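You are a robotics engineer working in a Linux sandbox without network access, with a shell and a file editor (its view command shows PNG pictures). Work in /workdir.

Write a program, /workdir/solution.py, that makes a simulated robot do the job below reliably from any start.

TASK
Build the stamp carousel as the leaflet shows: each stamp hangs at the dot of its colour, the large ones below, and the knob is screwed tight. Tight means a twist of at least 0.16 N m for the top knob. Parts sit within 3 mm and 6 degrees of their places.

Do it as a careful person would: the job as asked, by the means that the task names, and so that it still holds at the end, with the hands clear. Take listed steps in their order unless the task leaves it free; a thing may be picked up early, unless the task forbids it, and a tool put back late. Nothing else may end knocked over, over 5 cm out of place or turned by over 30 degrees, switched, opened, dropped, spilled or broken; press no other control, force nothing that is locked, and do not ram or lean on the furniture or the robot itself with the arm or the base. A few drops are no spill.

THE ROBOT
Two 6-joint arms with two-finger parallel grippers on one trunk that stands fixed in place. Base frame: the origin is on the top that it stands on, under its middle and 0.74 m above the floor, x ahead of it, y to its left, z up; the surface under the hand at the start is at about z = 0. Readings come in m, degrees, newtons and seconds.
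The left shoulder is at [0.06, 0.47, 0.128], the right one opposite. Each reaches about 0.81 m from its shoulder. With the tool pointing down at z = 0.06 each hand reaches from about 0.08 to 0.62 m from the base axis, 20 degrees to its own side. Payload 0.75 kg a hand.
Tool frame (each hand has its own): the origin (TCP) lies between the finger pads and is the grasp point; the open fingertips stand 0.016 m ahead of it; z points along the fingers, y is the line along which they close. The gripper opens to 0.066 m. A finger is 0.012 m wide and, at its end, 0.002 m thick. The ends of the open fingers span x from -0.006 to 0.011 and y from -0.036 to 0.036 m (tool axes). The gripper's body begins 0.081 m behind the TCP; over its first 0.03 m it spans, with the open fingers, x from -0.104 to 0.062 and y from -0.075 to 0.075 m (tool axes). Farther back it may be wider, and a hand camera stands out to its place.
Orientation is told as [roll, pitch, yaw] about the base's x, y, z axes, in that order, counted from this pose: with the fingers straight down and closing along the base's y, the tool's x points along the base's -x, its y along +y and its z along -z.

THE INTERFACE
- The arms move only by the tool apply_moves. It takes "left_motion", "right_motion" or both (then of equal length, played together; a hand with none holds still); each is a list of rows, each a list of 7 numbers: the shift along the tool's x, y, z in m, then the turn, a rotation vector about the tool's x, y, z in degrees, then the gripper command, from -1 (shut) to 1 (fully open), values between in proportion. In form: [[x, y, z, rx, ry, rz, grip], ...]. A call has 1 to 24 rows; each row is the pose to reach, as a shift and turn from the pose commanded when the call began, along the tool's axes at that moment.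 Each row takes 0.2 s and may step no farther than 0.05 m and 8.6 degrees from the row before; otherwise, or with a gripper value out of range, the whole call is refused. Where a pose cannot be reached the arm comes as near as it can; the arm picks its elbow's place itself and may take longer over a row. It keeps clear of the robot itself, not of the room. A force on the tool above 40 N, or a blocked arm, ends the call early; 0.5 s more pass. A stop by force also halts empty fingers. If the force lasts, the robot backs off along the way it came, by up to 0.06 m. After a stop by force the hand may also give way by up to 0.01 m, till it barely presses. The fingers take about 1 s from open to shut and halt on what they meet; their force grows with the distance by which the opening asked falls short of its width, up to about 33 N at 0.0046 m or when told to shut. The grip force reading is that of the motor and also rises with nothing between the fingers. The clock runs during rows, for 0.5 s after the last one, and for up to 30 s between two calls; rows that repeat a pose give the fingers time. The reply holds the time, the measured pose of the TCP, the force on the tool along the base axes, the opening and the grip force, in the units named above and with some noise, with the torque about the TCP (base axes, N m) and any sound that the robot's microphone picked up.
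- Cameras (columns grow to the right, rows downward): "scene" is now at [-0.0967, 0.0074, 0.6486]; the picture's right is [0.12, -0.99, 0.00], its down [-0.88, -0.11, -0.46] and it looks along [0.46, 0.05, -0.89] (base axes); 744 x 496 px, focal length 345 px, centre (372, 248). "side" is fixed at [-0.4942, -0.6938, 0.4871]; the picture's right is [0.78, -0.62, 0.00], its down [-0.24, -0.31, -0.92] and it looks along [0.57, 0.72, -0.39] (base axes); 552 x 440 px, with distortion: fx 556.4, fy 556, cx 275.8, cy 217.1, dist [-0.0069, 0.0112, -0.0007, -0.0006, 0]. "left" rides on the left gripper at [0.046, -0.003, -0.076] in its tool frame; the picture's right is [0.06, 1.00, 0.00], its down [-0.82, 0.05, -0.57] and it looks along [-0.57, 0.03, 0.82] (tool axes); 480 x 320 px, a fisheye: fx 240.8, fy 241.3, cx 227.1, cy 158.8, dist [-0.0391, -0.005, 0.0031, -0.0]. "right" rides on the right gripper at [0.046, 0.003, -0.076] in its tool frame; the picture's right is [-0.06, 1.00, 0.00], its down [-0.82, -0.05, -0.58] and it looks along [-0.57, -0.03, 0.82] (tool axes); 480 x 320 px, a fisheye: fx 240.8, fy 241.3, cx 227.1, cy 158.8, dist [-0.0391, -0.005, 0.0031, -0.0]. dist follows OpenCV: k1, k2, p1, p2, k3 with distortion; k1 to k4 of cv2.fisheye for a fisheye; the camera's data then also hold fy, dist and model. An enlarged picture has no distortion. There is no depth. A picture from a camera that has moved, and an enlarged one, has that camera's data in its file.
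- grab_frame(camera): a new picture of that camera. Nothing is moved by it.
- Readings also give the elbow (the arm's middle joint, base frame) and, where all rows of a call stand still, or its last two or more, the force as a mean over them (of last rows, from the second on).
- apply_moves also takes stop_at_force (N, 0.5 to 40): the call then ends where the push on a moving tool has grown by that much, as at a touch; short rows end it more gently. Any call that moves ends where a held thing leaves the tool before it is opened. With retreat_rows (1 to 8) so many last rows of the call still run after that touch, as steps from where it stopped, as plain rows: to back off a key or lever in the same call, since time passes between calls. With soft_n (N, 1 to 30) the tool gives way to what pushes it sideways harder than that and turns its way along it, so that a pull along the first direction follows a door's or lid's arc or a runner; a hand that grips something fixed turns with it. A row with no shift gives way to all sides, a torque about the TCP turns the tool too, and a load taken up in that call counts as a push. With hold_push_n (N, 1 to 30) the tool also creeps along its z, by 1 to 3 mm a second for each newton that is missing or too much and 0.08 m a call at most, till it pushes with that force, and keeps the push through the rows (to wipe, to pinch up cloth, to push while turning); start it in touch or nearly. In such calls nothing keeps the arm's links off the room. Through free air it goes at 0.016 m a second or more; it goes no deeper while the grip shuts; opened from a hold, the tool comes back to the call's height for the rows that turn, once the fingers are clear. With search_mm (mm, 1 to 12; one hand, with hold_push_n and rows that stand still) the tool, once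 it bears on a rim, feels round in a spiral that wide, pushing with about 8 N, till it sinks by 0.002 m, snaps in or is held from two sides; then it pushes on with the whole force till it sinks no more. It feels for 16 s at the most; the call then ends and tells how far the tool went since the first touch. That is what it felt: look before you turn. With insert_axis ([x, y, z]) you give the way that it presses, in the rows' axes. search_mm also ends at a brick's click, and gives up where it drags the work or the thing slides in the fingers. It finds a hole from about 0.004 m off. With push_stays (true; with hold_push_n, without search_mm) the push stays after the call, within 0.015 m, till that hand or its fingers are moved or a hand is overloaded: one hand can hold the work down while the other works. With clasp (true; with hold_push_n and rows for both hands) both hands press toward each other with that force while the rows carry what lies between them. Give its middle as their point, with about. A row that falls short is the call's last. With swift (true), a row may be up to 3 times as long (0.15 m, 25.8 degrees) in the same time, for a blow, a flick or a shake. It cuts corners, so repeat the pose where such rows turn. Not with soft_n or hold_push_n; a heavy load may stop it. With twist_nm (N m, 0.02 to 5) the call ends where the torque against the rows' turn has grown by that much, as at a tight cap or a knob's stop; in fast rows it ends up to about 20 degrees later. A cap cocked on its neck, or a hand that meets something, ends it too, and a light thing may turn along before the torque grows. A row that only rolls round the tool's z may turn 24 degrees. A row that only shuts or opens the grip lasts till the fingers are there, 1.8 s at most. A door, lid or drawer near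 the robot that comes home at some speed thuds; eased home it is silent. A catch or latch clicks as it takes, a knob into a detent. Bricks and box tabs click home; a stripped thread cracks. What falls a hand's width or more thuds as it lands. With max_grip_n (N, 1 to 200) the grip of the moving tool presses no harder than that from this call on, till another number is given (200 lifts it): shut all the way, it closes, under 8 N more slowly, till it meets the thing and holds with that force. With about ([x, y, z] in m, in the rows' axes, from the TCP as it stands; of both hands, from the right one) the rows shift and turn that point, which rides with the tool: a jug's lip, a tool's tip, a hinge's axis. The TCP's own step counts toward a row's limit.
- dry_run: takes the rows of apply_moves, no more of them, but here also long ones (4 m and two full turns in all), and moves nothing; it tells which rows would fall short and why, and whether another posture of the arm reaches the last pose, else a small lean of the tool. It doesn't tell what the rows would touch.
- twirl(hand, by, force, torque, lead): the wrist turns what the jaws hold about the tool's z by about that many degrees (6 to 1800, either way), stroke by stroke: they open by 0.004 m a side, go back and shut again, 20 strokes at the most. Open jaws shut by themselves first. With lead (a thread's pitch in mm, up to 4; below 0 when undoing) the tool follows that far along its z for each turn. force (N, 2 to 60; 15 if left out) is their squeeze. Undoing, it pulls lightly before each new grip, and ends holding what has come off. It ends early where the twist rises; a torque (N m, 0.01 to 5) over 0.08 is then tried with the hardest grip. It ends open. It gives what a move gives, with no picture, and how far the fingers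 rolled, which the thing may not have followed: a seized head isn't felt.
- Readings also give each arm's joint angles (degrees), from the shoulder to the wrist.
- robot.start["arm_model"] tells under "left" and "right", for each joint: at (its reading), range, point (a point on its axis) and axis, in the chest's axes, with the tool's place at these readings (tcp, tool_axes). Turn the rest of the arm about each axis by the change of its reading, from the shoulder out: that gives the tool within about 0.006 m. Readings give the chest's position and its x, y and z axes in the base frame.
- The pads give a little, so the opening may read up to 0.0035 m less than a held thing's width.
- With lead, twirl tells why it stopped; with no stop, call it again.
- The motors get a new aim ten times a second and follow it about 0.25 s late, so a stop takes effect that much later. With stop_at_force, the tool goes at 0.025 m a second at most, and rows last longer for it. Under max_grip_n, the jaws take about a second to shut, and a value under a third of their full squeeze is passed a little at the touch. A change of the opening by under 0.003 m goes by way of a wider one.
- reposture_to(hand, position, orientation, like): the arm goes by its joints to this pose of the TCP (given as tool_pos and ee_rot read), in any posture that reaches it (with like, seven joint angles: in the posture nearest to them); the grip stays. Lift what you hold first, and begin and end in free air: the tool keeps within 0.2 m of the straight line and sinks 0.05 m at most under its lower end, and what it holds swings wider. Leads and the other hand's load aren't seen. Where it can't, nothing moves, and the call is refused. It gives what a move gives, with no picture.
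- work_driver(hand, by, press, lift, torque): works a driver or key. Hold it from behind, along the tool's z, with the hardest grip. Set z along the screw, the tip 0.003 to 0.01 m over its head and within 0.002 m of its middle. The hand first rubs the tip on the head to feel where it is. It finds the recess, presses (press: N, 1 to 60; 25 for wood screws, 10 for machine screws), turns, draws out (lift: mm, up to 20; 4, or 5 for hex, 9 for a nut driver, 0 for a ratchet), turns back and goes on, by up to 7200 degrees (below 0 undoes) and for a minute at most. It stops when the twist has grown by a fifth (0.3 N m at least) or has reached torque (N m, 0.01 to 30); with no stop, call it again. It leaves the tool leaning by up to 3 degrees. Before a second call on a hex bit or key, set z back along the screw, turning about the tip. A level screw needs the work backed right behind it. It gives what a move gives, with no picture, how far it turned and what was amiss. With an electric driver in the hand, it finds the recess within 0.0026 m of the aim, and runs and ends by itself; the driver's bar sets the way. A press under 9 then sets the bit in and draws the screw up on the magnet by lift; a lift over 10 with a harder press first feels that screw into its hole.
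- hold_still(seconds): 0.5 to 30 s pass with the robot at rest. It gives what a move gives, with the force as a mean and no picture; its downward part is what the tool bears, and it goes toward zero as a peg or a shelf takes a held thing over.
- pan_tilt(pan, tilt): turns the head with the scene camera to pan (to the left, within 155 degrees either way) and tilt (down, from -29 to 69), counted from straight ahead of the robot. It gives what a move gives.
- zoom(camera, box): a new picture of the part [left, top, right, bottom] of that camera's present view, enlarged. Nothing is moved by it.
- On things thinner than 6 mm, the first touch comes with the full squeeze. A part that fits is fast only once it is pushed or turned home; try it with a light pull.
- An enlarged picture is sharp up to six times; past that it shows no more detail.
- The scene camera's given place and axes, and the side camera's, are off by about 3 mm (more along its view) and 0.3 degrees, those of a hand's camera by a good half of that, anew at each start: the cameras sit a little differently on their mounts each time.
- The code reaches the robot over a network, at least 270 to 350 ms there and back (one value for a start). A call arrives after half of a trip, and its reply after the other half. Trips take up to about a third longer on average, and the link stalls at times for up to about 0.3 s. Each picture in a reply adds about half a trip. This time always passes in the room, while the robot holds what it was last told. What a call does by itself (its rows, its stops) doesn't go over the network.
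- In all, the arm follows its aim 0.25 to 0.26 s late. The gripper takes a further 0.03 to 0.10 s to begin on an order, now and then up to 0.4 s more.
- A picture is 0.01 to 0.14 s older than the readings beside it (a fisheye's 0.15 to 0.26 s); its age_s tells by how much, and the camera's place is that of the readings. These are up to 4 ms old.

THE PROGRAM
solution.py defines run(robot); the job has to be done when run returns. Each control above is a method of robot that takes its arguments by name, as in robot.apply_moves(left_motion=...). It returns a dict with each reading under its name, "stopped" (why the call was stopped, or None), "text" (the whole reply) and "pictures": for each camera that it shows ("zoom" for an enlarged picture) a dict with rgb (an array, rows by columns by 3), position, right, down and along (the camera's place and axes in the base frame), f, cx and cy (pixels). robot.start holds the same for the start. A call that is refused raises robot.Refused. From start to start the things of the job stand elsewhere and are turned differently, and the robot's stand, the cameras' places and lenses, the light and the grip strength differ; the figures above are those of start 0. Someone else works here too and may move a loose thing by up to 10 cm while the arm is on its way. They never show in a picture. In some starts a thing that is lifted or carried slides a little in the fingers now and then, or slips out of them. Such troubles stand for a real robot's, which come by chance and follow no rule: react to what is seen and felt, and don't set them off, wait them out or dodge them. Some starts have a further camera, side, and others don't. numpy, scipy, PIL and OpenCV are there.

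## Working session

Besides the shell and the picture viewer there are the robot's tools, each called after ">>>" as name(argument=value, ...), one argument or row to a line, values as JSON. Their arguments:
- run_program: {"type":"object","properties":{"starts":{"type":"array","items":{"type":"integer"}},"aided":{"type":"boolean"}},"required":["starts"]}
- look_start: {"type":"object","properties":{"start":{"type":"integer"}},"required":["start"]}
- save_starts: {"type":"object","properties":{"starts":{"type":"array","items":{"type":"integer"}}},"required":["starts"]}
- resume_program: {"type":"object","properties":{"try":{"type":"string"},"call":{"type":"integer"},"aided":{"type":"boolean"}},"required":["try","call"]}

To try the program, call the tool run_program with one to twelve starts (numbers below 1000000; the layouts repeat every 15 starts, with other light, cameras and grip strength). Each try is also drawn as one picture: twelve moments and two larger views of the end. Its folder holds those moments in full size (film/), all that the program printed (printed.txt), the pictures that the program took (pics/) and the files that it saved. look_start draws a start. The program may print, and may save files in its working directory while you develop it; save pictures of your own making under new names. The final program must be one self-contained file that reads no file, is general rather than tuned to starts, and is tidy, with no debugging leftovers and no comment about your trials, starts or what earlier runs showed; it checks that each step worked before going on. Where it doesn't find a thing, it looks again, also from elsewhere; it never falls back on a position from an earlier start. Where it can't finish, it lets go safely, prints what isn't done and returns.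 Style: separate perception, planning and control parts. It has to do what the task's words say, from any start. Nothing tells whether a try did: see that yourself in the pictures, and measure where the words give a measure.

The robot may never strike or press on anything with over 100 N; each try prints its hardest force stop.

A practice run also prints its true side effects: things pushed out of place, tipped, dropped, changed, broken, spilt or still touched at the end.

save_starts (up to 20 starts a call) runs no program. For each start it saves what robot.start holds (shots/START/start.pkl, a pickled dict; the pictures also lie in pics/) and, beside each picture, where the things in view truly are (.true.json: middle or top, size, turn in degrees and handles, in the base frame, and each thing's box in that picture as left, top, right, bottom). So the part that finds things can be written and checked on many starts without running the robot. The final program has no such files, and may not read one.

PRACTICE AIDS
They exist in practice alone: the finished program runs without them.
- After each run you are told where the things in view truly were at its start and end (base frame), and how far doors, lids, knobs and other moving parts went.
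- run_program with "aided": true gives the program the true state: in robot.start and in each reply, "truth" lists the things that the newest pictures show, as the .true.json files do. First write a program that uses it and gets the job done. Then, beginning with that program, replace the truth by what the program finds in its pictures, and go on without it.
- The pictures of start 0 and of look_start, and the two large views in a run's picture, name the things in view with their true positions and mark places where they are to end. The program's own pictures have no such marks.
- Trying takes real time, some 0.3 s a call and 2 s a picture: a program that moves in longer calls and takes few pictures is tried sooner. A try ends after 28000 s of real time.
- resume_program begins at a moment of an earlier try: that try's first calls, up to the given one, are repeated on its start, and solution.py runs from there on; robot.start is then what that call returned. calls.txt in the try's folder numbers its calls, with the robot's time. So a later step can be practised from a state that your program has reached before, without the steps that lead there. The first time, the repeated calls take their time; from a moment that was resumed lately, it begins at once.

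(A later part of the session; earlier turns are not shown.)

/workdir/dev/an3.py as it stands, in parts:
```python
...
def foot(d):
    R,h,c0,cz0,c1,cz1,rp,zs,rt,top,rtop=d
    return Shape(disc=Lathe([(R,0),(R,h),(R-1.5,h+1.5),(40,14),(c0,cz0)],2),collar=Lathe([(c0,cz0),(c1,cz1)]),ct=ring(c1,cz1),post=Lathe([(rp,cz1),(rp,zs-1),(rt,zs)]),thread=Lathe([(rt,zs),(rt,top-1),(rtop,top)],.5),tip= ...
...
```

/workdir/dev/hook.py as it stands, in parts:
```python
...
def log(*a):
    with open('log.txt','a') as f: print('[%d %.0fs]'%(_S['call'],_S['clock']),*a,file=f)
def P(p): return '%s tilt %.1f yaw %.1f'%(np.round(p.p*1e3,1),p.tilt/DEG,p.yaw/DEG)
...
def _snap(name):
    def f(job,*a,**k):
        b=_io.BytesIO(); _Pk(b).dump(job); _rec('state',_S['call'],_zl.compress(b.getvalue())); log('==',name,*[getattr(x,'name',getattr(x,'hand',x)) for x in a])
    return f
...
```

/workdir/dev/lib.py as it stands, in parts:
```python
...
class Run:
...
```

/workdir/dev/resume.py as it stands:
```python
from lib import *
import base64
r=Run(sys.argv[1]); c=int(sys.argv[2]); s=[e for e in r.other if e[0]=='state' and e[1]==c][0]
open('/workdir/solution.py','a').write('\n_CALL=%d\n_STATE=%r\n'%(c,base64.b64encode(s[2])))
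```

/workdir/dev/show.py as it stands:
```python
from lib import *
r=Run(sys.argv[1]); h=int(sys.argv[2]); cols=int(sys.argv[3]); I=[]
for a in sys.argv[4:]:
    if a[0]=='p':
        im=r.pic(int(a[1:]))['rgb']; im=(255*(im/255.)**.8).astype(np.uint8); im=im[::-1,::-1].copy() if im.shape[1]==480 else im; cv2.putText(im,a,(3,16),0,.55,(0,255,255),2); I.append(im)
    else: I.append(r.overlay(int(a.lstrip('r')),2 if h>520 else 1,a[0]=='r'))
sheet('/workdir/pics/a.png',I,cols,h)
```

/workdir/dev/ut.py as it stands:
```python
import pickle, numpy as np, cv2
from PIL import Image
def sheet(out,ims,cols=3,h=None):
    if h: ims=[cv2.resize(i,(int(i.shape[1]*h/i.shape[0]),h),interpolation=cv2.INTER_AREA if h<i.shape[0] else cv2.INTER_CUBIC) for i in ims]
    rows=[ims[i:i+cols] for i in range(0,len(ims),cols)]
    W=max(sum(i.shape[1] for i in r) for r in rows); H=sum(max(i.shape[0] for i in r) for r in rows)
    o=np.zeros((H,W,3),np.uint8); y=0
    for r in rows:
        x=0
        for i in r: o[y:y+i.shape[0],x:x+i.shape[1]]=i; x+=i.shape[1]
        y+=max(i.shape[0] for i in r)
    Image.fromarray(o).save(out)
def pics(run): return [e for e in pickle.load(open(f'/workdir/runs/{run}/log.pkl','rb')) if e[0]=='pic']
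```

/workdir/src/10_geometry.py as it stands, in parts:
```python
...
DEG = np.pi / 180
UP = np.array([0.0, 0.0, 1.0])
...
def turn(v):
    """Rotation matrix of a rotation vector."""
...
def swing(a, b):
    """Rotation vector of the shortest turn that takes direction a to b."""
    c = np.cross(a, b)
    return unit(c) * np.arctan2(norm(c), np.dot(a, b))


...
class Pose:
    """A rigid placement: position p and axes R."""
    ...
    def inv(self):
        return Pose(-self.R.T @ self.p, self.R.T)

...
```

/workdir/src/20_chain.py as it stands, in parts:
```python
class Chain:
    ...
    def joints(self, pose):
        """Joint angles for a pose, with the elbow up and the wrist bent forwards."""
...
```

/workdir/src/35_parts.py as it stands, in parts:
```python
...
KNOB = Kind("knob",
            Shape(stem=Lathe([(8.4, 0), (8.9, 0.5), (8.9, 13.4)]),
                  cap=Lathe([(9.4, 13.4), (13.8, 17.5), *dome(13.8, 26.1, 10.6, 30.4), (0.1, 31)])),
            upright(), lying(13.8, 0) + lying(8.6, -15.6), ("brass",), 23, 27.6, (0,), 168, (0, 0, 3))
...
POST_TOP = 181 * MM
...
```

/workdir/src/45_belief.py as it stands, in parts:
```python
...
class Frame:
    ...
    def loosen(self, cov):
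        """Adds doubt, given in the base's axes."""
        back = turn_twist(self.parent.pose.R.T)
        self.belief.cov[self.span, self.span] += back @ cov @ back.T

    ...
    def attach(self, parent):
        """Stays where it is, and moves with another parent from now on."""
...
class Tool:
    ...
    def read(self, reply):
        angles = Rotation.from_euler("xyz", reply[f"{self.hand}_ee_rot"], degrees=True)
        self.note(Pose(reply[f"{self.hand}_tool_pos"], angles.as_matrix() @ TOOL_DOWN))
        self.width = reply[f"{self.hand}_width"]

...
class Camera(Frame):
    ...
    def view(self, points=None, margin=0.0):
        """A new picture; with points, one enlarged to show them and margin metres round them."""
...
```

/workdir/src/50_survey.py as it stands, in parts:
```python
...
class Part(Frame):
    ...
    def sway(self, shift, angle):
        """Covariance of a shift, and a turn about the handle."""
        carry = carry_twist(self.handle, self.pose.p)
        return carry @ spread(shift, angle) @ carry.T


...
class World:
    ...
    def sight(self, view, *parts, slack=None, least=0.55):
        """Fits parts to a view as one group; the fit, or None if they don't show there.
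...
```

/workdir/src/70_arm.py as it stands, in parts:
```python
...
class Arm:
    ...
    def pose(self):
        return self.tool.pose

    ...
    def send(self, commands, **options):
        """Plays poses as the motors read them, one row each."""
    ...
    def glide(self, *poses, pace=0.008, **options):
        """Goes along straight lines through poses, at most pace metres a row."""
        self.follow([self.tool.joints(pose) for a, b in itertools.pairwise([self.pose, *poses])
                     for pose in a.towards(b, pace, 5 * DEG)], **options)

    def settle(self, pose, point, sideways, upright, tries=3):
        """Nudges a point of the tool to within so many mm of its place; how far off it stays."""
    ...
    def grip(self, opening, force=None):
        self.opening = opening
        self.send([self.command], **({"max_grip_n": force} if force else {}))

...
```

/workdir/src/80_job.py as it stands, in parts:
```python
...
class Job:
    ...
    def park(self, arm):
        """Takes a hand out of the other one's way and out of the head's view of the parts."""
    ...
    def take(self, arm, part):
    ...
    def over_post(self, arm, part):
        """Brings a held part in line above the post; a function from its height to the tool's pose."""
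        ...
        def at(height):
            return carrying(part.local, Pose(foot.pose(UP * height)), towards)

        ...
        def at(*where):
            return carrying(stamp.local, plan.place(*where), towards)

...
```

```bash
cd /workdir; ls runs | tail -3; cut -c1-700 runs/012_start1/log.txt
```

```text
011_start1
011_start3
012_start1
[316 0s]     route [[111.0, -83.0, 251.0], [287.0, -364.0, 180.0]] worst [0.2, 0.0, 0.0] 0.4s
[317 524s]     travel right [ 287. -364.  180.] miss [2.1 0.2 1.1] q [ 26. -19. 119.  -2.  79.   3.] F [5.7, 4.7, 2.1] w 31.7
[317 524s] == take left knob
[317 524s]     route [[286.0, 363.0, 180.0], [-2.0, 292.0, 89.0]] worst [0.0, 0.0, 0.4] 0.3s
[318 529s]     travel left [ -2. 292.  64.] miss [ 0.2 -0.9  0.9] q [-109.  -23.  146.   -0.   59.    3.] F [-0.2, -1.9, 3.3] w 42.3
[319 529s]       fit 1 left KNOB 1 share 0.91 n 82 [ 2.8  0.  -1. ] [-0.2  0.6  0. ] chi 6 0.2s
[319 529s]     seen knob left [ -0.8 291.6   7.8] tilt 0.0 yaw 0.0 
[320 531s]     glide miss [ 0.  -0.3  0.4] F [-1.5, -0.8, 2.9] w 42.3
[321 532s]     grip (0, 25) 23.5 F [-0.6, -0.6, 4.8] w 25.8
[322 534s]     glide miss [ 0.2  0.1 -1.1] F [-0.2, 0.4, -5.5] w 25.8 load [  0.1 291.6  28.7] tilt 0.3 yaw 0.0 
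[323 534s]       fit 2 scene FOOT 1 share 0.76 n 83 [-0.2 -0.   0.1] [-0. -0.  0.] chi 0 0.2s
[323 534s]     seen foot scene [141.4  -6.3   0.1] tilt 0.1 yaw -0.0 err [ 3.4 -0.2  0.6] true tilt 0
[323 534s]     route [[0.0, 291.0, 79.0], [141.0, -6.0, 229.0]] worst [0.0, 0.0, 0.0] 0.4s
[324 540s]     travel left [141.  -6. 229.] miss [ 1.2  0.7 -0.9] q [-80.  27.  51.  -0. 104.   3.] F [-2.6, 11.7, -6.1] w 25.8 load [142.6  -5.3 202.3] tilt 0.2 yaw 29.0 
[325 541s]     glide miss [ 0.4 -0.8 -2.2] F [3.1, -15.8, 2.6] w 25.8 load [141.8  -6.6 185.9] tilt 0.4 yaw 29.1 
[326 541s]       fit 3 left KNOB 1 share 0.95 n 57 [ 0.  -0.6 -0.2] [ 0.6  0.3 -0. ] chi 0 0.1s
[326 541s]     held knob left [-0.4 -0.1 -0.3] [-0.   0.1] 
[326 541s]       fit 4 left FOOT 1 share 1.00 n 12 [-0.8 -0.3  0.2] [ 0. -0. -0.] chi 1 0.1s
[326 541s]     UNSEEN foot left
[327 541s]       fit 5 scene KNOB 1 share 0.00 n 0 [0. 0. 0.] [0. 0. 0.] chi 0 0.0s
[327 541s]     UNSEEN knob scene
[328 541s]       fit 6 left KNOB 1 share 0.93 n 56 [ 0.  -0.2 -0.3] [ 0.4  0.2 -0. ] chi 0 0.1s
[328 541s]     held knob left [-0.5 -0.  -0.2] [-0.1  0.1] 
[328 541s]       fit 7 left FOOT 1 share 1.00 n 12 [-0.8 -0.3  0.1] [ 0. -0. -0.] chi 1 0.1s
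[328 541s]     UNSEEN foot left
[329 541s]       fit 8 scene KNOB 1 share 0.00 n 0 [0. 0. 0.] [0. 0. 0.] chi 0 0.0s
[329 541s]     UNSEEN knob scene
[331 545s]     settle 2 [ 0.1 -0.8 -1.4] trim [-0.01 -0.21  0.16 -0.01 -0.03  0.03]
[331 545s] == x
[332 546s]     glide miss [ 0.   0.1 -1.7] F [2.2, -14.4, 3.1] w 25.8 load [141.3  -5.9 180.4] tilt 0.2 yaw 29.0 
[333 547s]     glide miss [ 0.3 -0.1 -2.6] F [3.9, -13.3, 4.0] w 25.8 load [141.6  -6.1 177.5] tilt 0.1 yaw 29.0 
[334 548s]     glide miss [ 0.2 -0.  -0.6] F [1.6, -3.2, -3.6] w 25.8 load [141.5  -6.  177.5] tilt 0.1 yaw 29.0 
[335 549s]     glide miss [ 0.3 -0.3 -0.1] F [1.1, -9.2, 1.4] w 25.8 load [141.6  -6.3 176. ] tilt 0.0 yaw 29.0 
[337 549s]       fit 9 left KNOB 1 share 0.92 n 54 [-0.  -0.  -0.2] [ 0.4  0.3 -0. ] chi 0 0.1s
[337 549s]     held knob left [-0.6 -0.  -0.2] [-0.3  0.2] 
[337 549s] == x
[338 596s]   >> twirl stopped: the force on the tool changed by as much as was asked; the commanded pose is now the measured one | fingers rolled: 151.0 | strokes: 3
[338 596s] twirl F [-0.2, -3.3, 1.0] w 66.0 load [140.3  -6.5 212.9] tilt 1.3 yaw -143.6  [0.1, 0.03, 0.09] {'stopped': 'the force on the tool changed by as much as was asked; the commanded pose is now the measured one', 'clock': 596.0, 'head pan, tilt': [0.0, 67.9], 'fingers rolled': 151.0, 'strokes': 3}
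[340 596s] [('carousel foot', [0.138, -0.006, 0.09], -77.0), ('short sleeve', [0.139, -0.006, 0.046], -96.0), ('large wheel', [0.139, -0.006, 0.08], -118.0), ('long sleeve', [0.138, -0.006, 0.119], -93.0), ('small wheel', [0.139, -0.006, 0.158], -112.0)]
[341 602s]   >> twirl fingers rolled: 0.0 | strokes: 0 | stopped: the jaws are shut, and hold nothing
[341 602s] twirl F [1.8, -6.7, 1.1] w 0.0 load [140.   -6.4 210.8] tilt 1.2 yaw -144.0  [-0.01, 0.09, -0.03] {'stopped': 'the jaws are shut, and hold nothing', 'clock': 601.5, 'head pan, tilt': [0.0, 67.9], 'fingers rolled': 0.0, 'strokes': 0}
[343 602s] [('carousel foot', [0.138, -0.006, 0.09], -77.0), ('short sleeve', [0.139, -0.006, 0.046], -96.0), ('large wheel', [0.139, -0.006, 0.08], -118.0), ('long sleeve', [0.138, -0.006, 0.119], -93.0), ('small wheel', [0.139, -0.006, 0.158], -112.0)]
[344 605s]   >> twirl fingers rolled: 0.0 | strokes: 0 | stopped: the jaws are shut, and hold nothing
[344 605s] twirl F [1.5, -6.7, 0.5] w 0.0 load [139.9  -6.2 211.2] tilt 1.2 yaw -144.0  [-0.03, 0.02, -0.03] {'stopped': 'the jaws are shut, and hold nothing', 'clock': 604.7, 'head pan, tilt': [0.0, 67.9], 'fingers rolled': 0.0, 'strokes': 0}
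[346 605s] [('carousel foot', [0.138, -0.006, 0.09], -77.0), ('short sleeve', [0.139, -0.006, 0.046], -96.0), ('large wheel', [0.139, -0.006, 0.08], -118.0), ('long sleeve', [0.138, -0.006, 0.119], -93.0), ('small wheel', [0.139, -0.006, 0.158], -112.0)]
[347 608s]   >> twirl fingers rolled: 0.0 | strokes: 0 | stopped: the jaws are shut, and hold nothing
[347 608s] twirl F [1.5, -6.1, 0.8] w 0.0 load [139.9  -6.3 211.5] tilt 1.2 yaw -144.0  [-0.04, 0.03, -0.02] {'stopped': 'the jaws are shut, and hold nothing', 'clock': 607.9, 'head pan, tilt': [0.0, 67.9], 'fingers rolled': 0.0, 'strokes': 0}
[349 608s] [('carousel foot', [0.138, -0.006, 0.09], -77.0), ('short sleeve', [0.139, -0.006, 0.046], -96.0), ('large wheel', [0.139, -0.006, 0.08], -118.0), ('long sleeve', [0.138, -0.006, 0.119], -93.0), ('small wheel', [0.139, -0.006, 0.158], -112.0)]
[350 611s]   >> twirl fingers rolled: 0.0 | strokes: 0 | stopped: the jaws are shut, and hold nothing
[350 611s] twirl F [1.2, -5.3, 1.1] w 0.0 load [139.8  -6.3 211.8] tilt 1.2 yaw -144.0  [0.0, 0.03, -0.05] {'stopped': 'the jaws are shut, and hold nothing', 'clock': 611.1, 'head pan, tilt': [0.0, 67.9], 'fingers rolled': 0.0, 'strokes': 0}
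[352 611s] [('carousel foot', [0.138, -0.006, 0.09], -77.0), ('short sleeve', [0.139, -0.006, 0.046], -96.0), ('large wheel', [0.139, -0.006, 0.08], -118.0), ('long sleeve', [0.138, -0.006, 0.119], -93.0), ('small wheel', [0.139, -0.006, 0.158], -112.0)]
[352 611s] == end
[352 611s] cpu 4.036308108
```

```bash
cd /workdir/dev && python3 show.py 012_start1 330 4 3 p327 p336 p337 p339 p340 p342 p343; python3 - <<'E'
from lib import *
r=Run('012_start1')
for c in (335,338,341): print(r.calls[c][2]['text'])
E
```

```text
clock: 549.1
left_tool_pos: [0.1434, 0.0022, 0.2024]
left_ee_rot: [-0.2, 2.1, -82.5]
left_wrist_force: [1.1, -9.2, 1.4]
left_ft_torque: [-0.1, 0.04, 0.04]
left_width: 0.0258
left_grasp_force: 23.6
left_joint angles: [79.8, 25.8, 0.0, 58.6, 0.1, 97.8, -2.7]
left_elbow: [0.0918, 0.289, 0.3721]
right_tool_pos: [0.292, -0.3653, 0.1808]
right_ee_rot: [-2.3, -1.2, 23.9]
right_wrist_force: [1.3, 1.0, 0.5]
right_ft_torque: [0.04, -0.04, -0.03]
right_width: 0.0317
right_grasp_force: 0.0
right_joint angles: [26.2, -19.7, 0.0, 119.3, -2.4, 79.4, 2.7]
right_elbow: [0.02, -0.4899, 0.4311]
left joints allow a turn about the tool's z of: [170.0, -170.0]
chest position: [0.0, 0.0001, 0.128]
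chest axes: [[1.0, 0.0, 0.0], [0.0, 1.0, 0.0], [0.0, 0.0, 1.0]]
head pan, tilt: [0.0, 67.9]
clock: 596.0
left_tool_pos: [0.1418, 0.0011, 0.2393]
left_ee_rot: [-0.9, -2.0, 104.9]
left_wrist_force: [-0.2, -3.3, 1.0]
left_ft_torque: [0.1, 0.03, 0.09]
left_width: 0.066
left_grasp_force: 0.0
left_joint angles: [80.4, 27.7, 0.0, 48.2, -0.7, 106.2, -174.9]
left_elbow: [0.0918, 0.2801, 0.3659]
right_tool_pos: [0.2917, -0.3658, 0.1815]
right_ee_rot: [-2.4, -1.2, 23.9]
right_wrist_force: [-0.3, 0.3, -0.7]
right_ft_torque: [0.02, -0.03, -0.01]
right_width: 0.0317
right_grasp_force: 0.2
right_joint angles: [26.1, -19.8, 0.0, 119.4, -2.4, 79.4, 2.6]
right_elbow: [0.0191, -0.4899, 0.4299]
chest position: [0.0, 0.0001, 0.128]
chest axes: [[1.0, 0.0, 0.0], [0.0, 1.0, 0.0], [0.0, 0.0, 1.0]]
head pan, tilt: [0.0, 67.9]
stopped: the force on the tool changed by as much as was asked; the commanded pose is now the measured one
fingers rolled: 151.0
strokes: 3
clock: 601.5
left_tool_pos: [0.1415, 0.0012, 0.2372]
left_ee_rot: [-0.8, -2.0, 104.5]
left_wrist_force: [1.8, -6.7, 1.1]
left_mean force: [1.52, -7.41, 1.29]
left_ft_torque: [-0.01, 0.09, -0.03]
left_width: 0.0
left_grasp_force: 24.6
left_joint angles: [80.4, 27.5, 0.0, 48.9, -0.7, 105.6, -175.3]
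left_elbow: [0.092, 0.2811, 0.3668]
right_tool_pos: [0.2916, -0.3659, 0.1815]
right_ee_rot: [-2.4, -1.3, 23.9]
right_wrist_force: [0.7, 0.2, -1.1]
right_mean force: [0.35, 0.22, -0.12]
right_ft_torque: [-0.02, 0.0, -0.02]
right_width: 0.0317
right_grasp_force: 0.1
right_joint angles: [26.1, -19.9, 0.0, 119.4, -2.4, 79.4, 2.6]
right_elbow: [0.0191, -0.4899, 0.4299]
chest position: [0.0, 0.0001, 0.128]
chest axes: [[1.0, 0.0, 0.0], [0.0, 1.0, 0.0], [0.0, 0.0, 1.0]]
head pan, tilt: [0.0, 67.9]
fingers rolled: 0.0
strokes: 0
stopped: the jaws are shut, and hold nothing
```

View /workdir/pics/a.png

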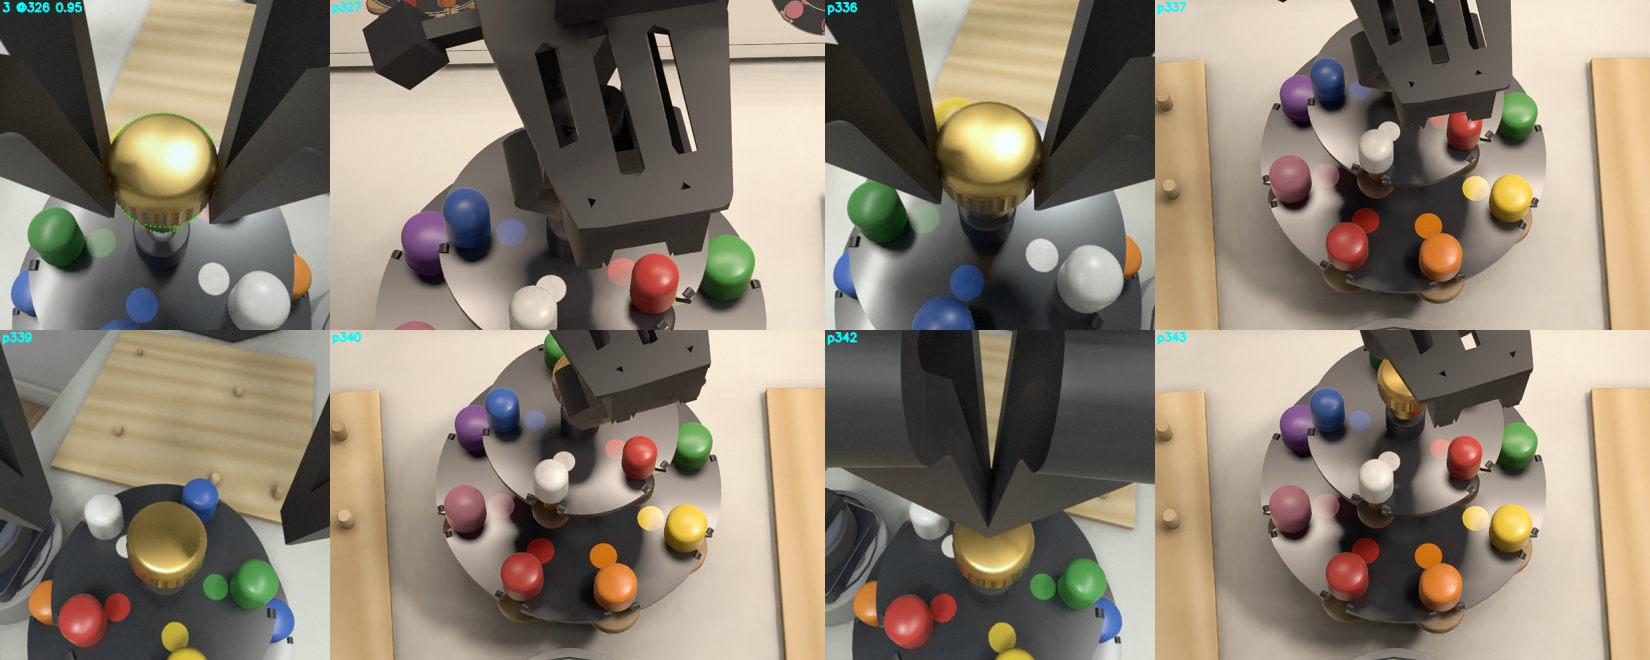

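View /workdir/runs/012_start1/film.png

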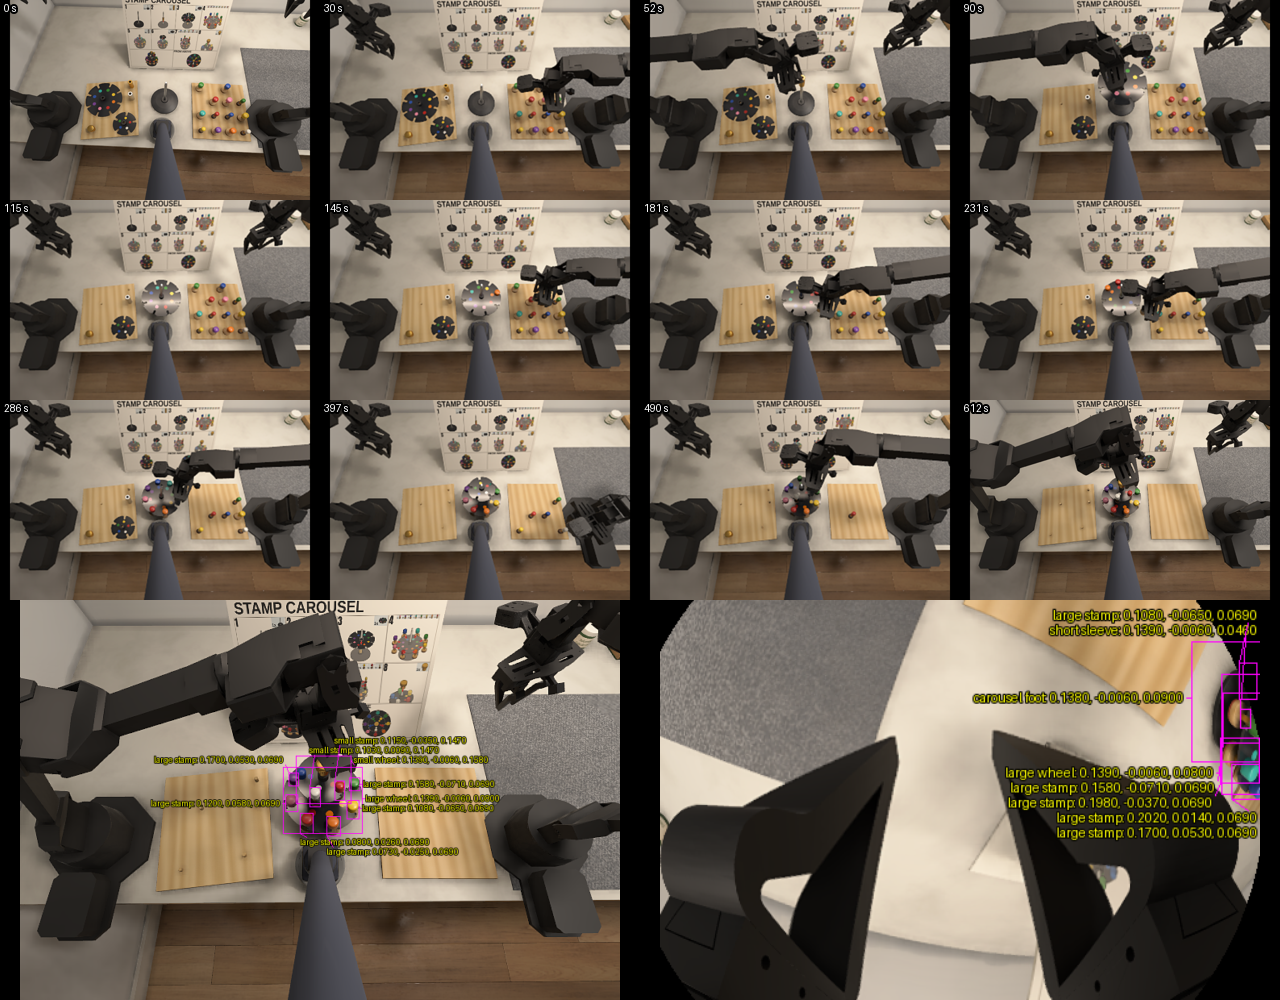

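```bash
cd /workdir/dev && cat > e7.py <<'E'


def experiment(job):
    W=job.world; L,R=job.arms; K=W.knob; rb=job.robot
    job.park(R); job.take(L,K); at=job.over_post(L,K)
    def tq(s): log(s,'q6 %.1f cmd %.1f'%(L.tool.q[5]/DEG,L.chain.joints(L.command)[5]/DEG),'T',rb.last['left_ft_torque'],'F',rb.last['left_wrist_force'],'w',rb.last['left_width'],'tcp',L.pose.p*1e3,[t.get('turn',t.get('yaw')) for t in rb.truth if 'stamp' not in t['name']])
    def look():
        v=L.camera.view(W.small_wheel.skin,0.005); W.sight(v,W.small_wheel); K.loosen(K.sway(1,1)); W.sight(v,K); log('knob',P(W.foot.pose.inv()@K.pose))
    def roll(a,step=24,**o):
        n=int(np.ceil(abs(a)/step))
        try: L.send([L.command@Pose(R=turn(UP*a*DEG*(k+1)/n)) for k in range(n)],**o)
        except Setback as e: return True
    L.grip(0,8)
    for d in (0.001,-0.002,-0.005,-0.008,-0.010):
        L.glide(at(POST_TOP+d),pace=0.002)
    look()
    K.attach(W.foot)
    for k in range(24):
        L.grip(0.038); roll(-80-L.chain.joints(L.command)[5]/DEG); tq('back')
        look()
        L.settle(Pose(K.handle-L.pose.R@KNOB.pad,turn(swing(L.pose.axis,-UP))@L.pose.R),KNOB.pad,1.2,1.5)
        L.grip(0,12); tq('shut')
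        s=roll(160,16,twist_nm=0.12); tq('turned')
        if s: break
    _snap('x')(job)
    L.grip(0.038); roll(-40-L.chain.joints(L.command)[5]/DEG); look(); L.grip(0,30); tq('shut')
    for k in range(16):
        roll(3); tq('step')
        if abs(rb.last['left_ft_torque'][2])>0.5: break
    L.grip(0.038); tq('open'); look()
E
cd ..; ./mk dev/e7.py; python3 dev/resume.py 011_start1 316
```

```text
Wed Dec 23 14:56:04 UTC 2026
```

>>> resume_program(
  try="011_start1",
  call=316,
  aided=true,
)

```text
start 1: the program ran to its end; ended at 662 s after 88 calls; force stops 0; side effects: none; picture: runs/013_start1/film.png
truly, at the start (base frame, m): carousel foot middle [0.138, -0.006, 0.09], turned -77.0 degrees; short sleeve middle [0.201, 0.15, 0.032], turned -83.0 degrees; large wheel middle [0.131, 0.268, 0.018], turned -58.0 degrees; large stamp middle [0.137, -0.222, 0.035], turned -91.0 degrees; large stamp middle [0.006, -0.279, 0.035], turned -91.0 degrees; large stamp middle [0.071, -0.338, 0.035], turned -91.0 degrees; large stamp middle [0.202, -0.164, 0.035], turned -91.0 degrees; large stamp middle [0.072, -0.163, 0.035], turned -91.0 degrees; large stamp middle [0.201, -0.281, 0.035], turned -91.0 degrees; large stamp middle [0.007, -0.221, 0.035], turned -91.0 degrees; large stamp middle [0.136, -0.281, 0.035], turned -91.0 degrees; long sleeve middle [0.14, 0.141, 0.037], turned -83.0 degrees; small wheel middle [0.025, 0.161, 0.018], turned -58.0 degrees; small stamp middle [0.006, -0.338, 0.035], turned -91.0 degrees; small stamp middle [0.072, -0.221, 0.035], turned -91.0 degrees; small stamp middle [0.007, -0.162, 0.035], turned -91.0 degrees
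truly, at the end (base frame, m): carousel foot middle [0.133, -0.004, 0.09], turned -84.0 degrees; short sleeve middle [0.133, -0.004, 0.046], turned -103.0 degrees; large wheel middle [0.133, -0.004, 0.08], turned -125.0 degrees; large stamp middle [0.078, 0.034, 0.069], turned 135.0 degrees; large stamp middle [0.066, -0.016, 0.069], turned 149.0 degrees; large stamp middle [0.095, -0.059, 0.069], turned -99.0 degrees; large stamp middle [0.144, -0.071, 0.069], turned -82.0 degrees; large stamp middle [0.188, -0.042, 0.069], turned -60.0 degrees; large stamp middle [0.199, 0.008, 0.069], turned 20.0 degrees; large stamp middle [0.171, 0.051, 0.069], turned 17.0 degrees; large stamp middle [0.122, 0.061, 0.069], turned 95.0 degrees; long sleeve middle [0.132, -0.004, 0.119], turned -100.0 degrees; small wheel middle [0.133, -0.004, 0.158], turned -118.0 degrees; small stamp middle [0.099, 0.015, 0.147], turned 83.0 degrees; small stamp middle [0.106, -0.03, 0.147], turned -102.0 degrees; small stamp middle [0.149, -0.038, 0.147], turned -116.0 degrees
```

```bash
cd /workdir; grep -vE "fit |route|seen |grip" runs/013_start1/log.txt | cut -c1-220 | tail -n +9
```

```text
[326 541s]     UNSEEN foot left
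[327 541s]     UNSEEN knob scene
[329 544s]     settle 2 [-0.5 -0.3 -1.2] trim [ 0.04 -0.1  -0.01 -0.05  0.08  0.03]
[330 544s]     held knob left [-0.1 -0.   0.1] [-0.3  0.2] 
[330 544s]     UNSEEN foot left
[331 544s]     UNSEEN knob scene
[332 546s]     settle 1 [ 0.  -0.2  0.3] trim [ 0.04 -0.1   0.04 -0.07  0.04  0.04]
[334 549s]     glide miss [ 0.2 -0.8 -0.5] F [2.1, -14.3, 3.1] w 26.2 load [141.3  -6.6 181.7] tilt 0.4 yaw 28.9 
[335 550s]     glide miss [ 0.  -1.1 -1.2] F [3.5, -14.3, 3.1] w 26.2 load [141.2  -6.9 178. ] tilt 0.4 yaw 28.9 
[336 551s]     glide miss [ 0.1 -0.9 -2. ] F [2.8, -15.3, 2.7] w 26.2 load [141.3  -6.7 174.2] tilt 0.4 yaw 28.9 
[337 552s]     glide miss [ 0.1 -0.8  1. ] F [3.0, -13.3, 3.7] w 26.2 load [141.4  -6.8 174.1] tilt 0.2 yaw 28.9 
[338 554s]     glide miss [ 0.1 -0.8  3. ] F [2.8, -11.6, 5.1] w 26.2 load [141.4  -6.9 174.1] tilt 0.4 yaw 28.9 
[339 554s]     held knob left [-0.  -0.   0.2] [-0.9  0.5] 
[339 554s] knob [ -0.4   0.1 174. ] tilt 0.5 yaw 28.8
[341 557s] back q6 -79.4 cmd -80.0 T [0.07, 0.08, -0.08] F [3.7, -11.3, 3.1] w 0.0382 tcp [141.69  -6.54 198.69] [-77.0, -96.0, -118.0, -93.0, -112.0]
[342 557s] knob [ -0.3  -0.1 174. ] tilt 0.8 yaw 28.8
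[343 560s] shut q6 -79.9 cmd -80.0 T [-0.06, 0.08, -0.02] F [0.2, -2.3, -0.3] w 0.026 tcp [140.94  -6.12 198.79] [-77.0, -96.0, -118.0, -93.0, -112.0]
[344 564s] turned q6 79.4 cmd 80.0 T [-0.05, -0.02, 0.13] F [0.0, -1.7, 0.5] w 0.026 tcp [141.93  -6.25 198.52] [-77.0, -96.0, -118.0, -93.0, -112.0]
[346 567s] back q6 -79.3 cmd -80.0 T [0.07, -0.01, -0.05] F [2.1, -11.1, 3.4] w 0.0382 tcp [141.33  -6.26 198.63] [-77.0, -96.0, -118.0, -93.0, -112.0]
[347 567s] knob [ -0.4  -0.  173.7] tilt 1.1 yaw 28.8
[348 570s] shut q6 -79.9 cmd -80.0 T [-0.13, -0.11, -0.01] F [-0.4, -1.4, -0.4] w 0.026 tcp [141.44  -6.16 198.7 ] [-77.0, -96.0, -118.0, -93.0, -112.0]
[349 573s] turned q6 79.2 cmd 80.0 T [-0.15, 0.03, 0.09] F [-0.7, 1.1, 0.1] w 0.026 tcp [140.87  -5.91 198.55] [-77.0, -96.0, -118.0, -93.0, -112.0]
[351 576s] back q6 -79.1 cmd -80.0 T [-0.07, 0.0, -0.07] F [1.4, -2.1, -1.6] w 0.0382 tcp [140.78  -5.12 198.44] [-77.0, -96.0, -118.0, -93.0, -112.0]
[352 576s] knob [ -0.5  -0.  173.2] tilt 1.2 yaw 28.8
[353 578s]     settle 1 [-0.1  0.1  0.4] trim [ 0.02 -0.02 -0.05 -0.03  0.11  0.09]
[354 580s] shut q6 -79.5 cmd -79.3 T [-0.09, 0.03, 0.12] F [-2.1, 6.4, -0.1] w 0.026 tcp [141.37  -6.44 199.43] [-77.0, -96.0, -118.0, -93.0, -112.0]
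[355 583s] turned q6 80.0 cmd 80.7 T [0.07, -0.09, 0.1] F [-0.2, -0.3, 2.9] w 0.026 tcp [140.83  -7.11 198.83] [-77.0, -96.0, -118.0, -93.0, -112.0]
[357 586s] back q6 -79.4 cmd -80.0 T [-0.08, -0.03, -0.06] F [-1.3, 6.6, -2.2] w 0.0382 tcp [141.54  -7.52 199.15] [-77.0, -96.0, -118.0, -93.0, -112.0]
[358 586s] knob [ -0.5  -0.1 172.7] tilt 1.2 yaw 28.8
[359 588s] shut q6 -79.9 cmd -80.0 T [-0.26, 0.05, -0.08] F [-2.0, 7.2, -0.1] w 0.026 tcp [141.02  -7.04 199.24] [-77.0, -96.0, -118.0, -93.0, -112.0]
[360 592s] turned q6 79.5 cmd 80.0 T [0.05, -0.06, 0.09] F [-0.2, -1.5, 4.3] w 0.026 tcp [141.74  -7.11 198.55] [-77.0, -96.0, -118.0, -94.0, -112.0]
[362 596s] back q6 -79.1 cmd -80.0 T [0.08, 0.01, -0.05] F [-0.9, 1.5, -0.7] w 0.038 tcp [142.14  -7.62 198.67] [-77.0, -97.0, -118.0, -94.0, -112.0]
[363 596s] knob [ -0.5  -0.1 172.2] tilt 1.2 yaw 28.8
[364 598s]     settle 1 [ 0.4 -1.  -0.8] trim [ 0.02 -0.07  0.01 -0.03  0.09  0.12]
[365 599s] shut q6 -79.6 cmd -79.5 T [-0.03, -0.11, 0.09] F [1.7, -3.9, 0.4] w 0.026 tcp [141.75  -6.55 197.36] [-77.0, -97.0, -118.0, -94.0, -112.0]
[366 602s] turned q6 79.8 cmd 80.5 T [-0.16, -0.06, 0.12] F [1.2, -1.3, 0.3] w 0.026 tcp [140.8   -6.69 197.05] [-77.0, -97.0, -118.0, -94.0, -112.0]
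[368 606s] back q6 -79.2 cmd -80.0 T [0.02, -0.04, -0.1] F [1.3, -4.7, -1.0] w 0.0382 tcp [140.4   -6.4  198.16] [-77.0, -97.0, -118.0, -94.0, -112.0]
[369 606s] knob [ -0.5  -0.1 171.7] tilt 1.2 yaw 28.8
[370 608s] shut q6 -79.8 cmd -80.0 T [0.07, -0.12, -0.02] F [1.7, -5.0, -0.6] w 0.0262 tcp [140.37  -6.54 198.44] [-77.0, -97.0, -118.0, -94.0, -112.0]
[371 612s] turned q6 79.2 cmd 80.0 T [0.06, 0.05, 0.13] F [0.9, 1.2, 0.1] w 0.0262 tcp [142.02  -5.72 198.16] [-77.0, -97.0, -118.0, -94.0, -112.0]
[373 615s] back q6 -79.3 cmd -80.0 T [-0.07, -0.05, -0.1] F [1.6, -0.4, -2.3] w 0.0384 tcp [141.01  -6.11 198.57] [-77.0, -97.0, -118.0, -94.0, -112.0]
[374 615s] knob [ -0.5  -0.1 171.1] tilt 1.3 yaw 28.8
[375 617s]     settle 1 [-0.2 -0.8  0.4] trim [ 0.01 -0.08  0.06  0.01  0.06  0.1 ]
[376 618s] shut q6 -79.7 cmd -79.5 T [-0.15, 0.02, 0.02] F [-3.0, 13.5, 0.2] w 0.0262 tcp [141.9   -6.97 197.42] [-77.0, -97.0, -118.0, -94.0, -112.0]
[377 622s] turned q6 79.8 cmd 80.5 T [-0.23, -0.13, 0.14] F [-3.3, 10.1, -0.1] w 0.0262 tcp [141.    -7.43 196.99] [-77.0, -97.0, -118.0, -94.0, -112.0]
[379 626s] back q6 -79.2 cmd -80.0 T [-0.07, -0.03, -0.11] F [-1.4, 4.1, -0.9] w 0.0382 tcp [142.2   -9.14 197.57] [-77.0, -97.0, -118.0, -94.0, -112.0]
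[380 626s] knob [ -0.5  -0.1 170.6] tilt 1.2 yaw 28.8
[381 627s]     settle 1 [ 0.4 -0.7 -0.8] trim [ 0.   -0.1   0.07  0.    0.06  0.09]
[382 629s] shut q6 -79.9 cmd -79.8 T [0.1, -0.1, 0.0] F [2.0, -9.5, 0.2] w 0.0262 tcp [141.71  -6.7  196.5 ] [-77.0, -97.0, -118.0, -94.0, -112.0]
[383 633s] turned q6 79.6 cmd 80.2 T [-0.15, -0.1, 0.11] F [2.0, -7.2, -0.3] w 0.0262 tcp [140.9   -6.93 196.06] [-77.0, -97.0, -118.0, -94.0, -112.0]
[385 637s] back q6 -79.1 cmd -80.0 T [-0.07, 0.02, -0.08] F [0.8, -4.8, -1.0] w 0.0382 tcp [140.92  -5.63 195.93] [-77.0, -97.0, -118.0, -94.0, -112.0]
[386 637s] knob [ -0.5  -0.1 170.1] tilt 1.3 yaw 28.8
[387 639s] shut q6 -79.9 cmd -80.0 T [0.17, 0.07, -0.04] F [2.1, -9.1, 2.0] w 0.026 tcp [140.97  -6.58 196.39] [-77.0, -97.0, -118.0, -94.0, -112.0]
[388 643s] turned q6 79.2 cmd 80.0 T [0.03, -0.02, 0.23] F [2.1, -9.4, 0.5] w 0.0265 tcp [141.62  -6.23 195.78] [-77.0, -97.0, -118.0, -94.0, -112.0]
[390 646s] back q6 -79.2 cmd -80.0 T [0.06, 0.02, -0.12] F [1.3, -8.2, 1.7] w 0.0382 tcp [141.12  -5.83 196.96] [-77.0, -97.0, -118.0, -94.0, -112.0]
[391 646s] knob [ -0.5  -0.2 169.5] tilt 1.3 yaw 28.8
[392 649s] shut q6 -79.9 cmd -80.0 T [-0.19, 0.06, 0.0] F [0.2, -0.4, 0.3] w 0.0262 tcp [141.14  -6.59 197.16] [-77.0, -97.0, -118.0, -94.0, -112.0]
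[393 651s]   >> apply_moves stopped in row 4 (left hand): the torque grew by the amount asked; the commanded pose is now the measured one
[393 651s] turned q6 -36.2 cmd -36.2 T [-0.02, 0.05, -0.21] F [0.2, 1.3, 0.5] w 0.0262 tcp [138.18  -7.   197.53] [-84.0, -103.0, -125.0, -100.0, -118.0]
[393 651s] == x
[396 653s]     UNSEEN small wheel left
[396 653s]     UNSEEN knob left
[396 653s] knob [ -0.5  -0.2 169.5] tilt 1.3 yaw 28.8
[397 655s] shut q6 -40.3 cmd -40.0 T [-0.08, -0.09, -0.09] F [0.2, 1.0, 0.6] w 0.0258 tcp [138.19  -6.7  197.6 ] [-84.0, -103.0, -125.0, -100.0, -118.0]
[398 656s] step q6 -38.5 cmd -37.0 T [-0.06, 0.12, 0.36] F [-1.1, 1.4, -0.5] w 0.0258 tcp [138.19  -6.81 197.61] [-84.0, -103.0, -125.0, -100.0, -118.0]
[399 657s] step q6 -35.8 cmd -34.0 T [0.05, 0.13, 0.37] F [-1.0, -1.3, 1.4] w 0.0258 tcp [138.08  -6.91 197.51] [-84.0, -103.0, -125.0, -100.0, -118.0]
[400 658s] step q6 -32.5 cmd -31.0 T [0.07, 0.05, 0.43] F [-1.9, 2.4, -0.6] w 0.0258 tcp [137.98  -7.01 197.52] [-84.0, -103.0, -125.0, -100.0, -118.0]
[401 659s] step q6 -29.6 cmd -28.0 T [0.13, 0.04, 0.44] F [-2.1, 3.7, -0.1] w 0.0258 tcp [137.88  -7.11 197.52] [-84.0, -103.0, -125.0, -100.0, -118.0]
[402 660s] step q6 -26.8 cmd -25.0 T [0.05, 0.04, 0.56] F [-1.8, -0.5, 0.2] w 0.0258 tcp [137.78  -7.21 197.51] [-84.0, -103.0, -125.0, -100.0, -118.0]
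[403 661s] open q6 -26.0 cmd -25.0 T [0.07, 0.04, 0.08] F [0.8, -4.8, 1.8] w 0.0375 tcp [138.38  -7.11 197.52] [-84.0, -103.0, -125.0, -100.0, -118.0]
[404 661s]     UNSEEN small wheel left
[404 661s] knob [ -4.6   1.  168.6] tilt 0.7 yaw 28.8
[404 661s] == end
[404 661s] cpu 6.641598945
```

```bash
cd /workdir/dev && python3 - <<'E'
s=open('e7.py').read()
a=s.index("    L.grip(0,8)")
s=s[:a]+'''    L.grip(0,8)
    L.glide(at(POST_TOP-0.008),pace=0.003)
    look()
    K.attach(W.foot); n=0
    for k in range(13):
        L.grip(0.038); roll(-80-L.chain.joints(L.command)[5]/DEG)
        look()
        L.settle(Pose(K.handle-L.pose.R@KNOB.pad,turn(swing(L.pose.axis,-UP))@L.pose.R),KNOB.pad,1.2,1.5)
        L.grip(0,5)
        s=roll(160,20); tq('turned')
    L.grip(0.038); roll(-60-L.chain.joints(L.command)[5]/DEG); look()
    for k in range(4): roll(3); tq('free')
    L.grip(0,30); tq('shut')
    for k in range(22):
        roll(3); tq('step')
        if k%5==4: L.take(rb.hold_still(seconds=1)); tq('  hold')
    L.grip(0.038); tq('open'); look(); L.grip(0,30)
    for k in range(14): roll(-3); tq('undo')
    L.grip(0.038)
'''
open('e7.py','w').write(s)
E
cd ..; ./mk dev/e7.py; python3 dev/resume.py 011_start1 316
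```

```text
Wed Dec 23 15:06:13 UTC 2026
```

>>> resume_program(
  try="011_start1",
  call=316,
  aided=true,
)

```text
start 1: the program ran to its end; ended at 727 s after 147 calls; force stops 0; side effects: none; picture: runs/014_start1/film.png
truly, at the start (base frame, m): carousel foot middle [0.138, -0.006, 0.09], turned -77.0 degrees; short sleeve middle [0.201, 0.15, 0.032], turned -83.0 degrees; large wheel middle [0.131, 0.268, 0.018], turned -58.0 degrees; large stamp middle [0.137, -0.222, 0.035], turned -91.0 degrees; large stamp middle [0.006, -0.279, 0.035], turned -91.0 degrees; large stamp middle [0.071, -0.338, 0.035], turned -91.0 degrees; large stamp middle [0.202, -0.164, 0.035], turned -91.0 degrees; large stamp middle [0.072, -0.163, 0.035], turned -91.0 degrees; large stamp middle [0.201, -0.281, 0.035], turned -91.0 degrees; large stamp middle [0.007, -0.221, 0.035], turned -91.0 degrees; large stamp middle [0.136, -0.281, 0.035], turned -91.0 degrees; long sleeve middle [0.14, 0.141, 0.037], turned -83.0 degrees; small wheel middle [0.025, 0.161, 0.018], turned -58.0 degrees; small stamp middle [0.006, -0.338, 0.035], turned -91.0 degrees; small stamp middle [0.072, -0.221, 0.035], turned -91.0 degrees; small stamp middle [0.007, -0.162, 0.035], turned -91.0 degrees
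truly, at the end (base frame, m): carousel foot middle [0.135, 0.0, 0.09], turned -89.0 degrees; short sleeve middle [0.136, 0.001, 0.046], turned -108.0 degrees; large wheel middle [0.136, 0.0, 0.08], turned -128.0 degrees; large stamp middle [0.083, 0.042, 0.069], turned 132.0 degrees; large stamp middle [0.068, -0.007, 0.069], turned 146.0 degrees; large stamp middle [0.095, -0.052, 0.069], turned -102.0 degrees; large stamp middle [0.143, -0.067, 0.069], turned -85.0 degrees; large stamp middle [0.189, -0.04, 0.069], turned -63.0 degrees; large stamp middle [0.202, 0.009, 0.069], turned 16.0 degrees; large stamp middle [0.176, 0.054, 0.069], turned 14.0 degrees; large stamp middle [0.128, 0.066, 0.069], turned 92.0 degrees; long sleeve middle [0.135, 0.001, 0.119], turned -103.0 degrees; small wheel middle [0.136, 0.0, 0.158], turned -122.0 degrees; small stamp middle [0.103, 0.021, 0.147], turned 80.0 degrees; small stamp middle [0.107, -0.024, 0.147], turned -105.0 degrees; small stamp middle [0.15, -0.034, 0.147], turned -119.0 degrees
```

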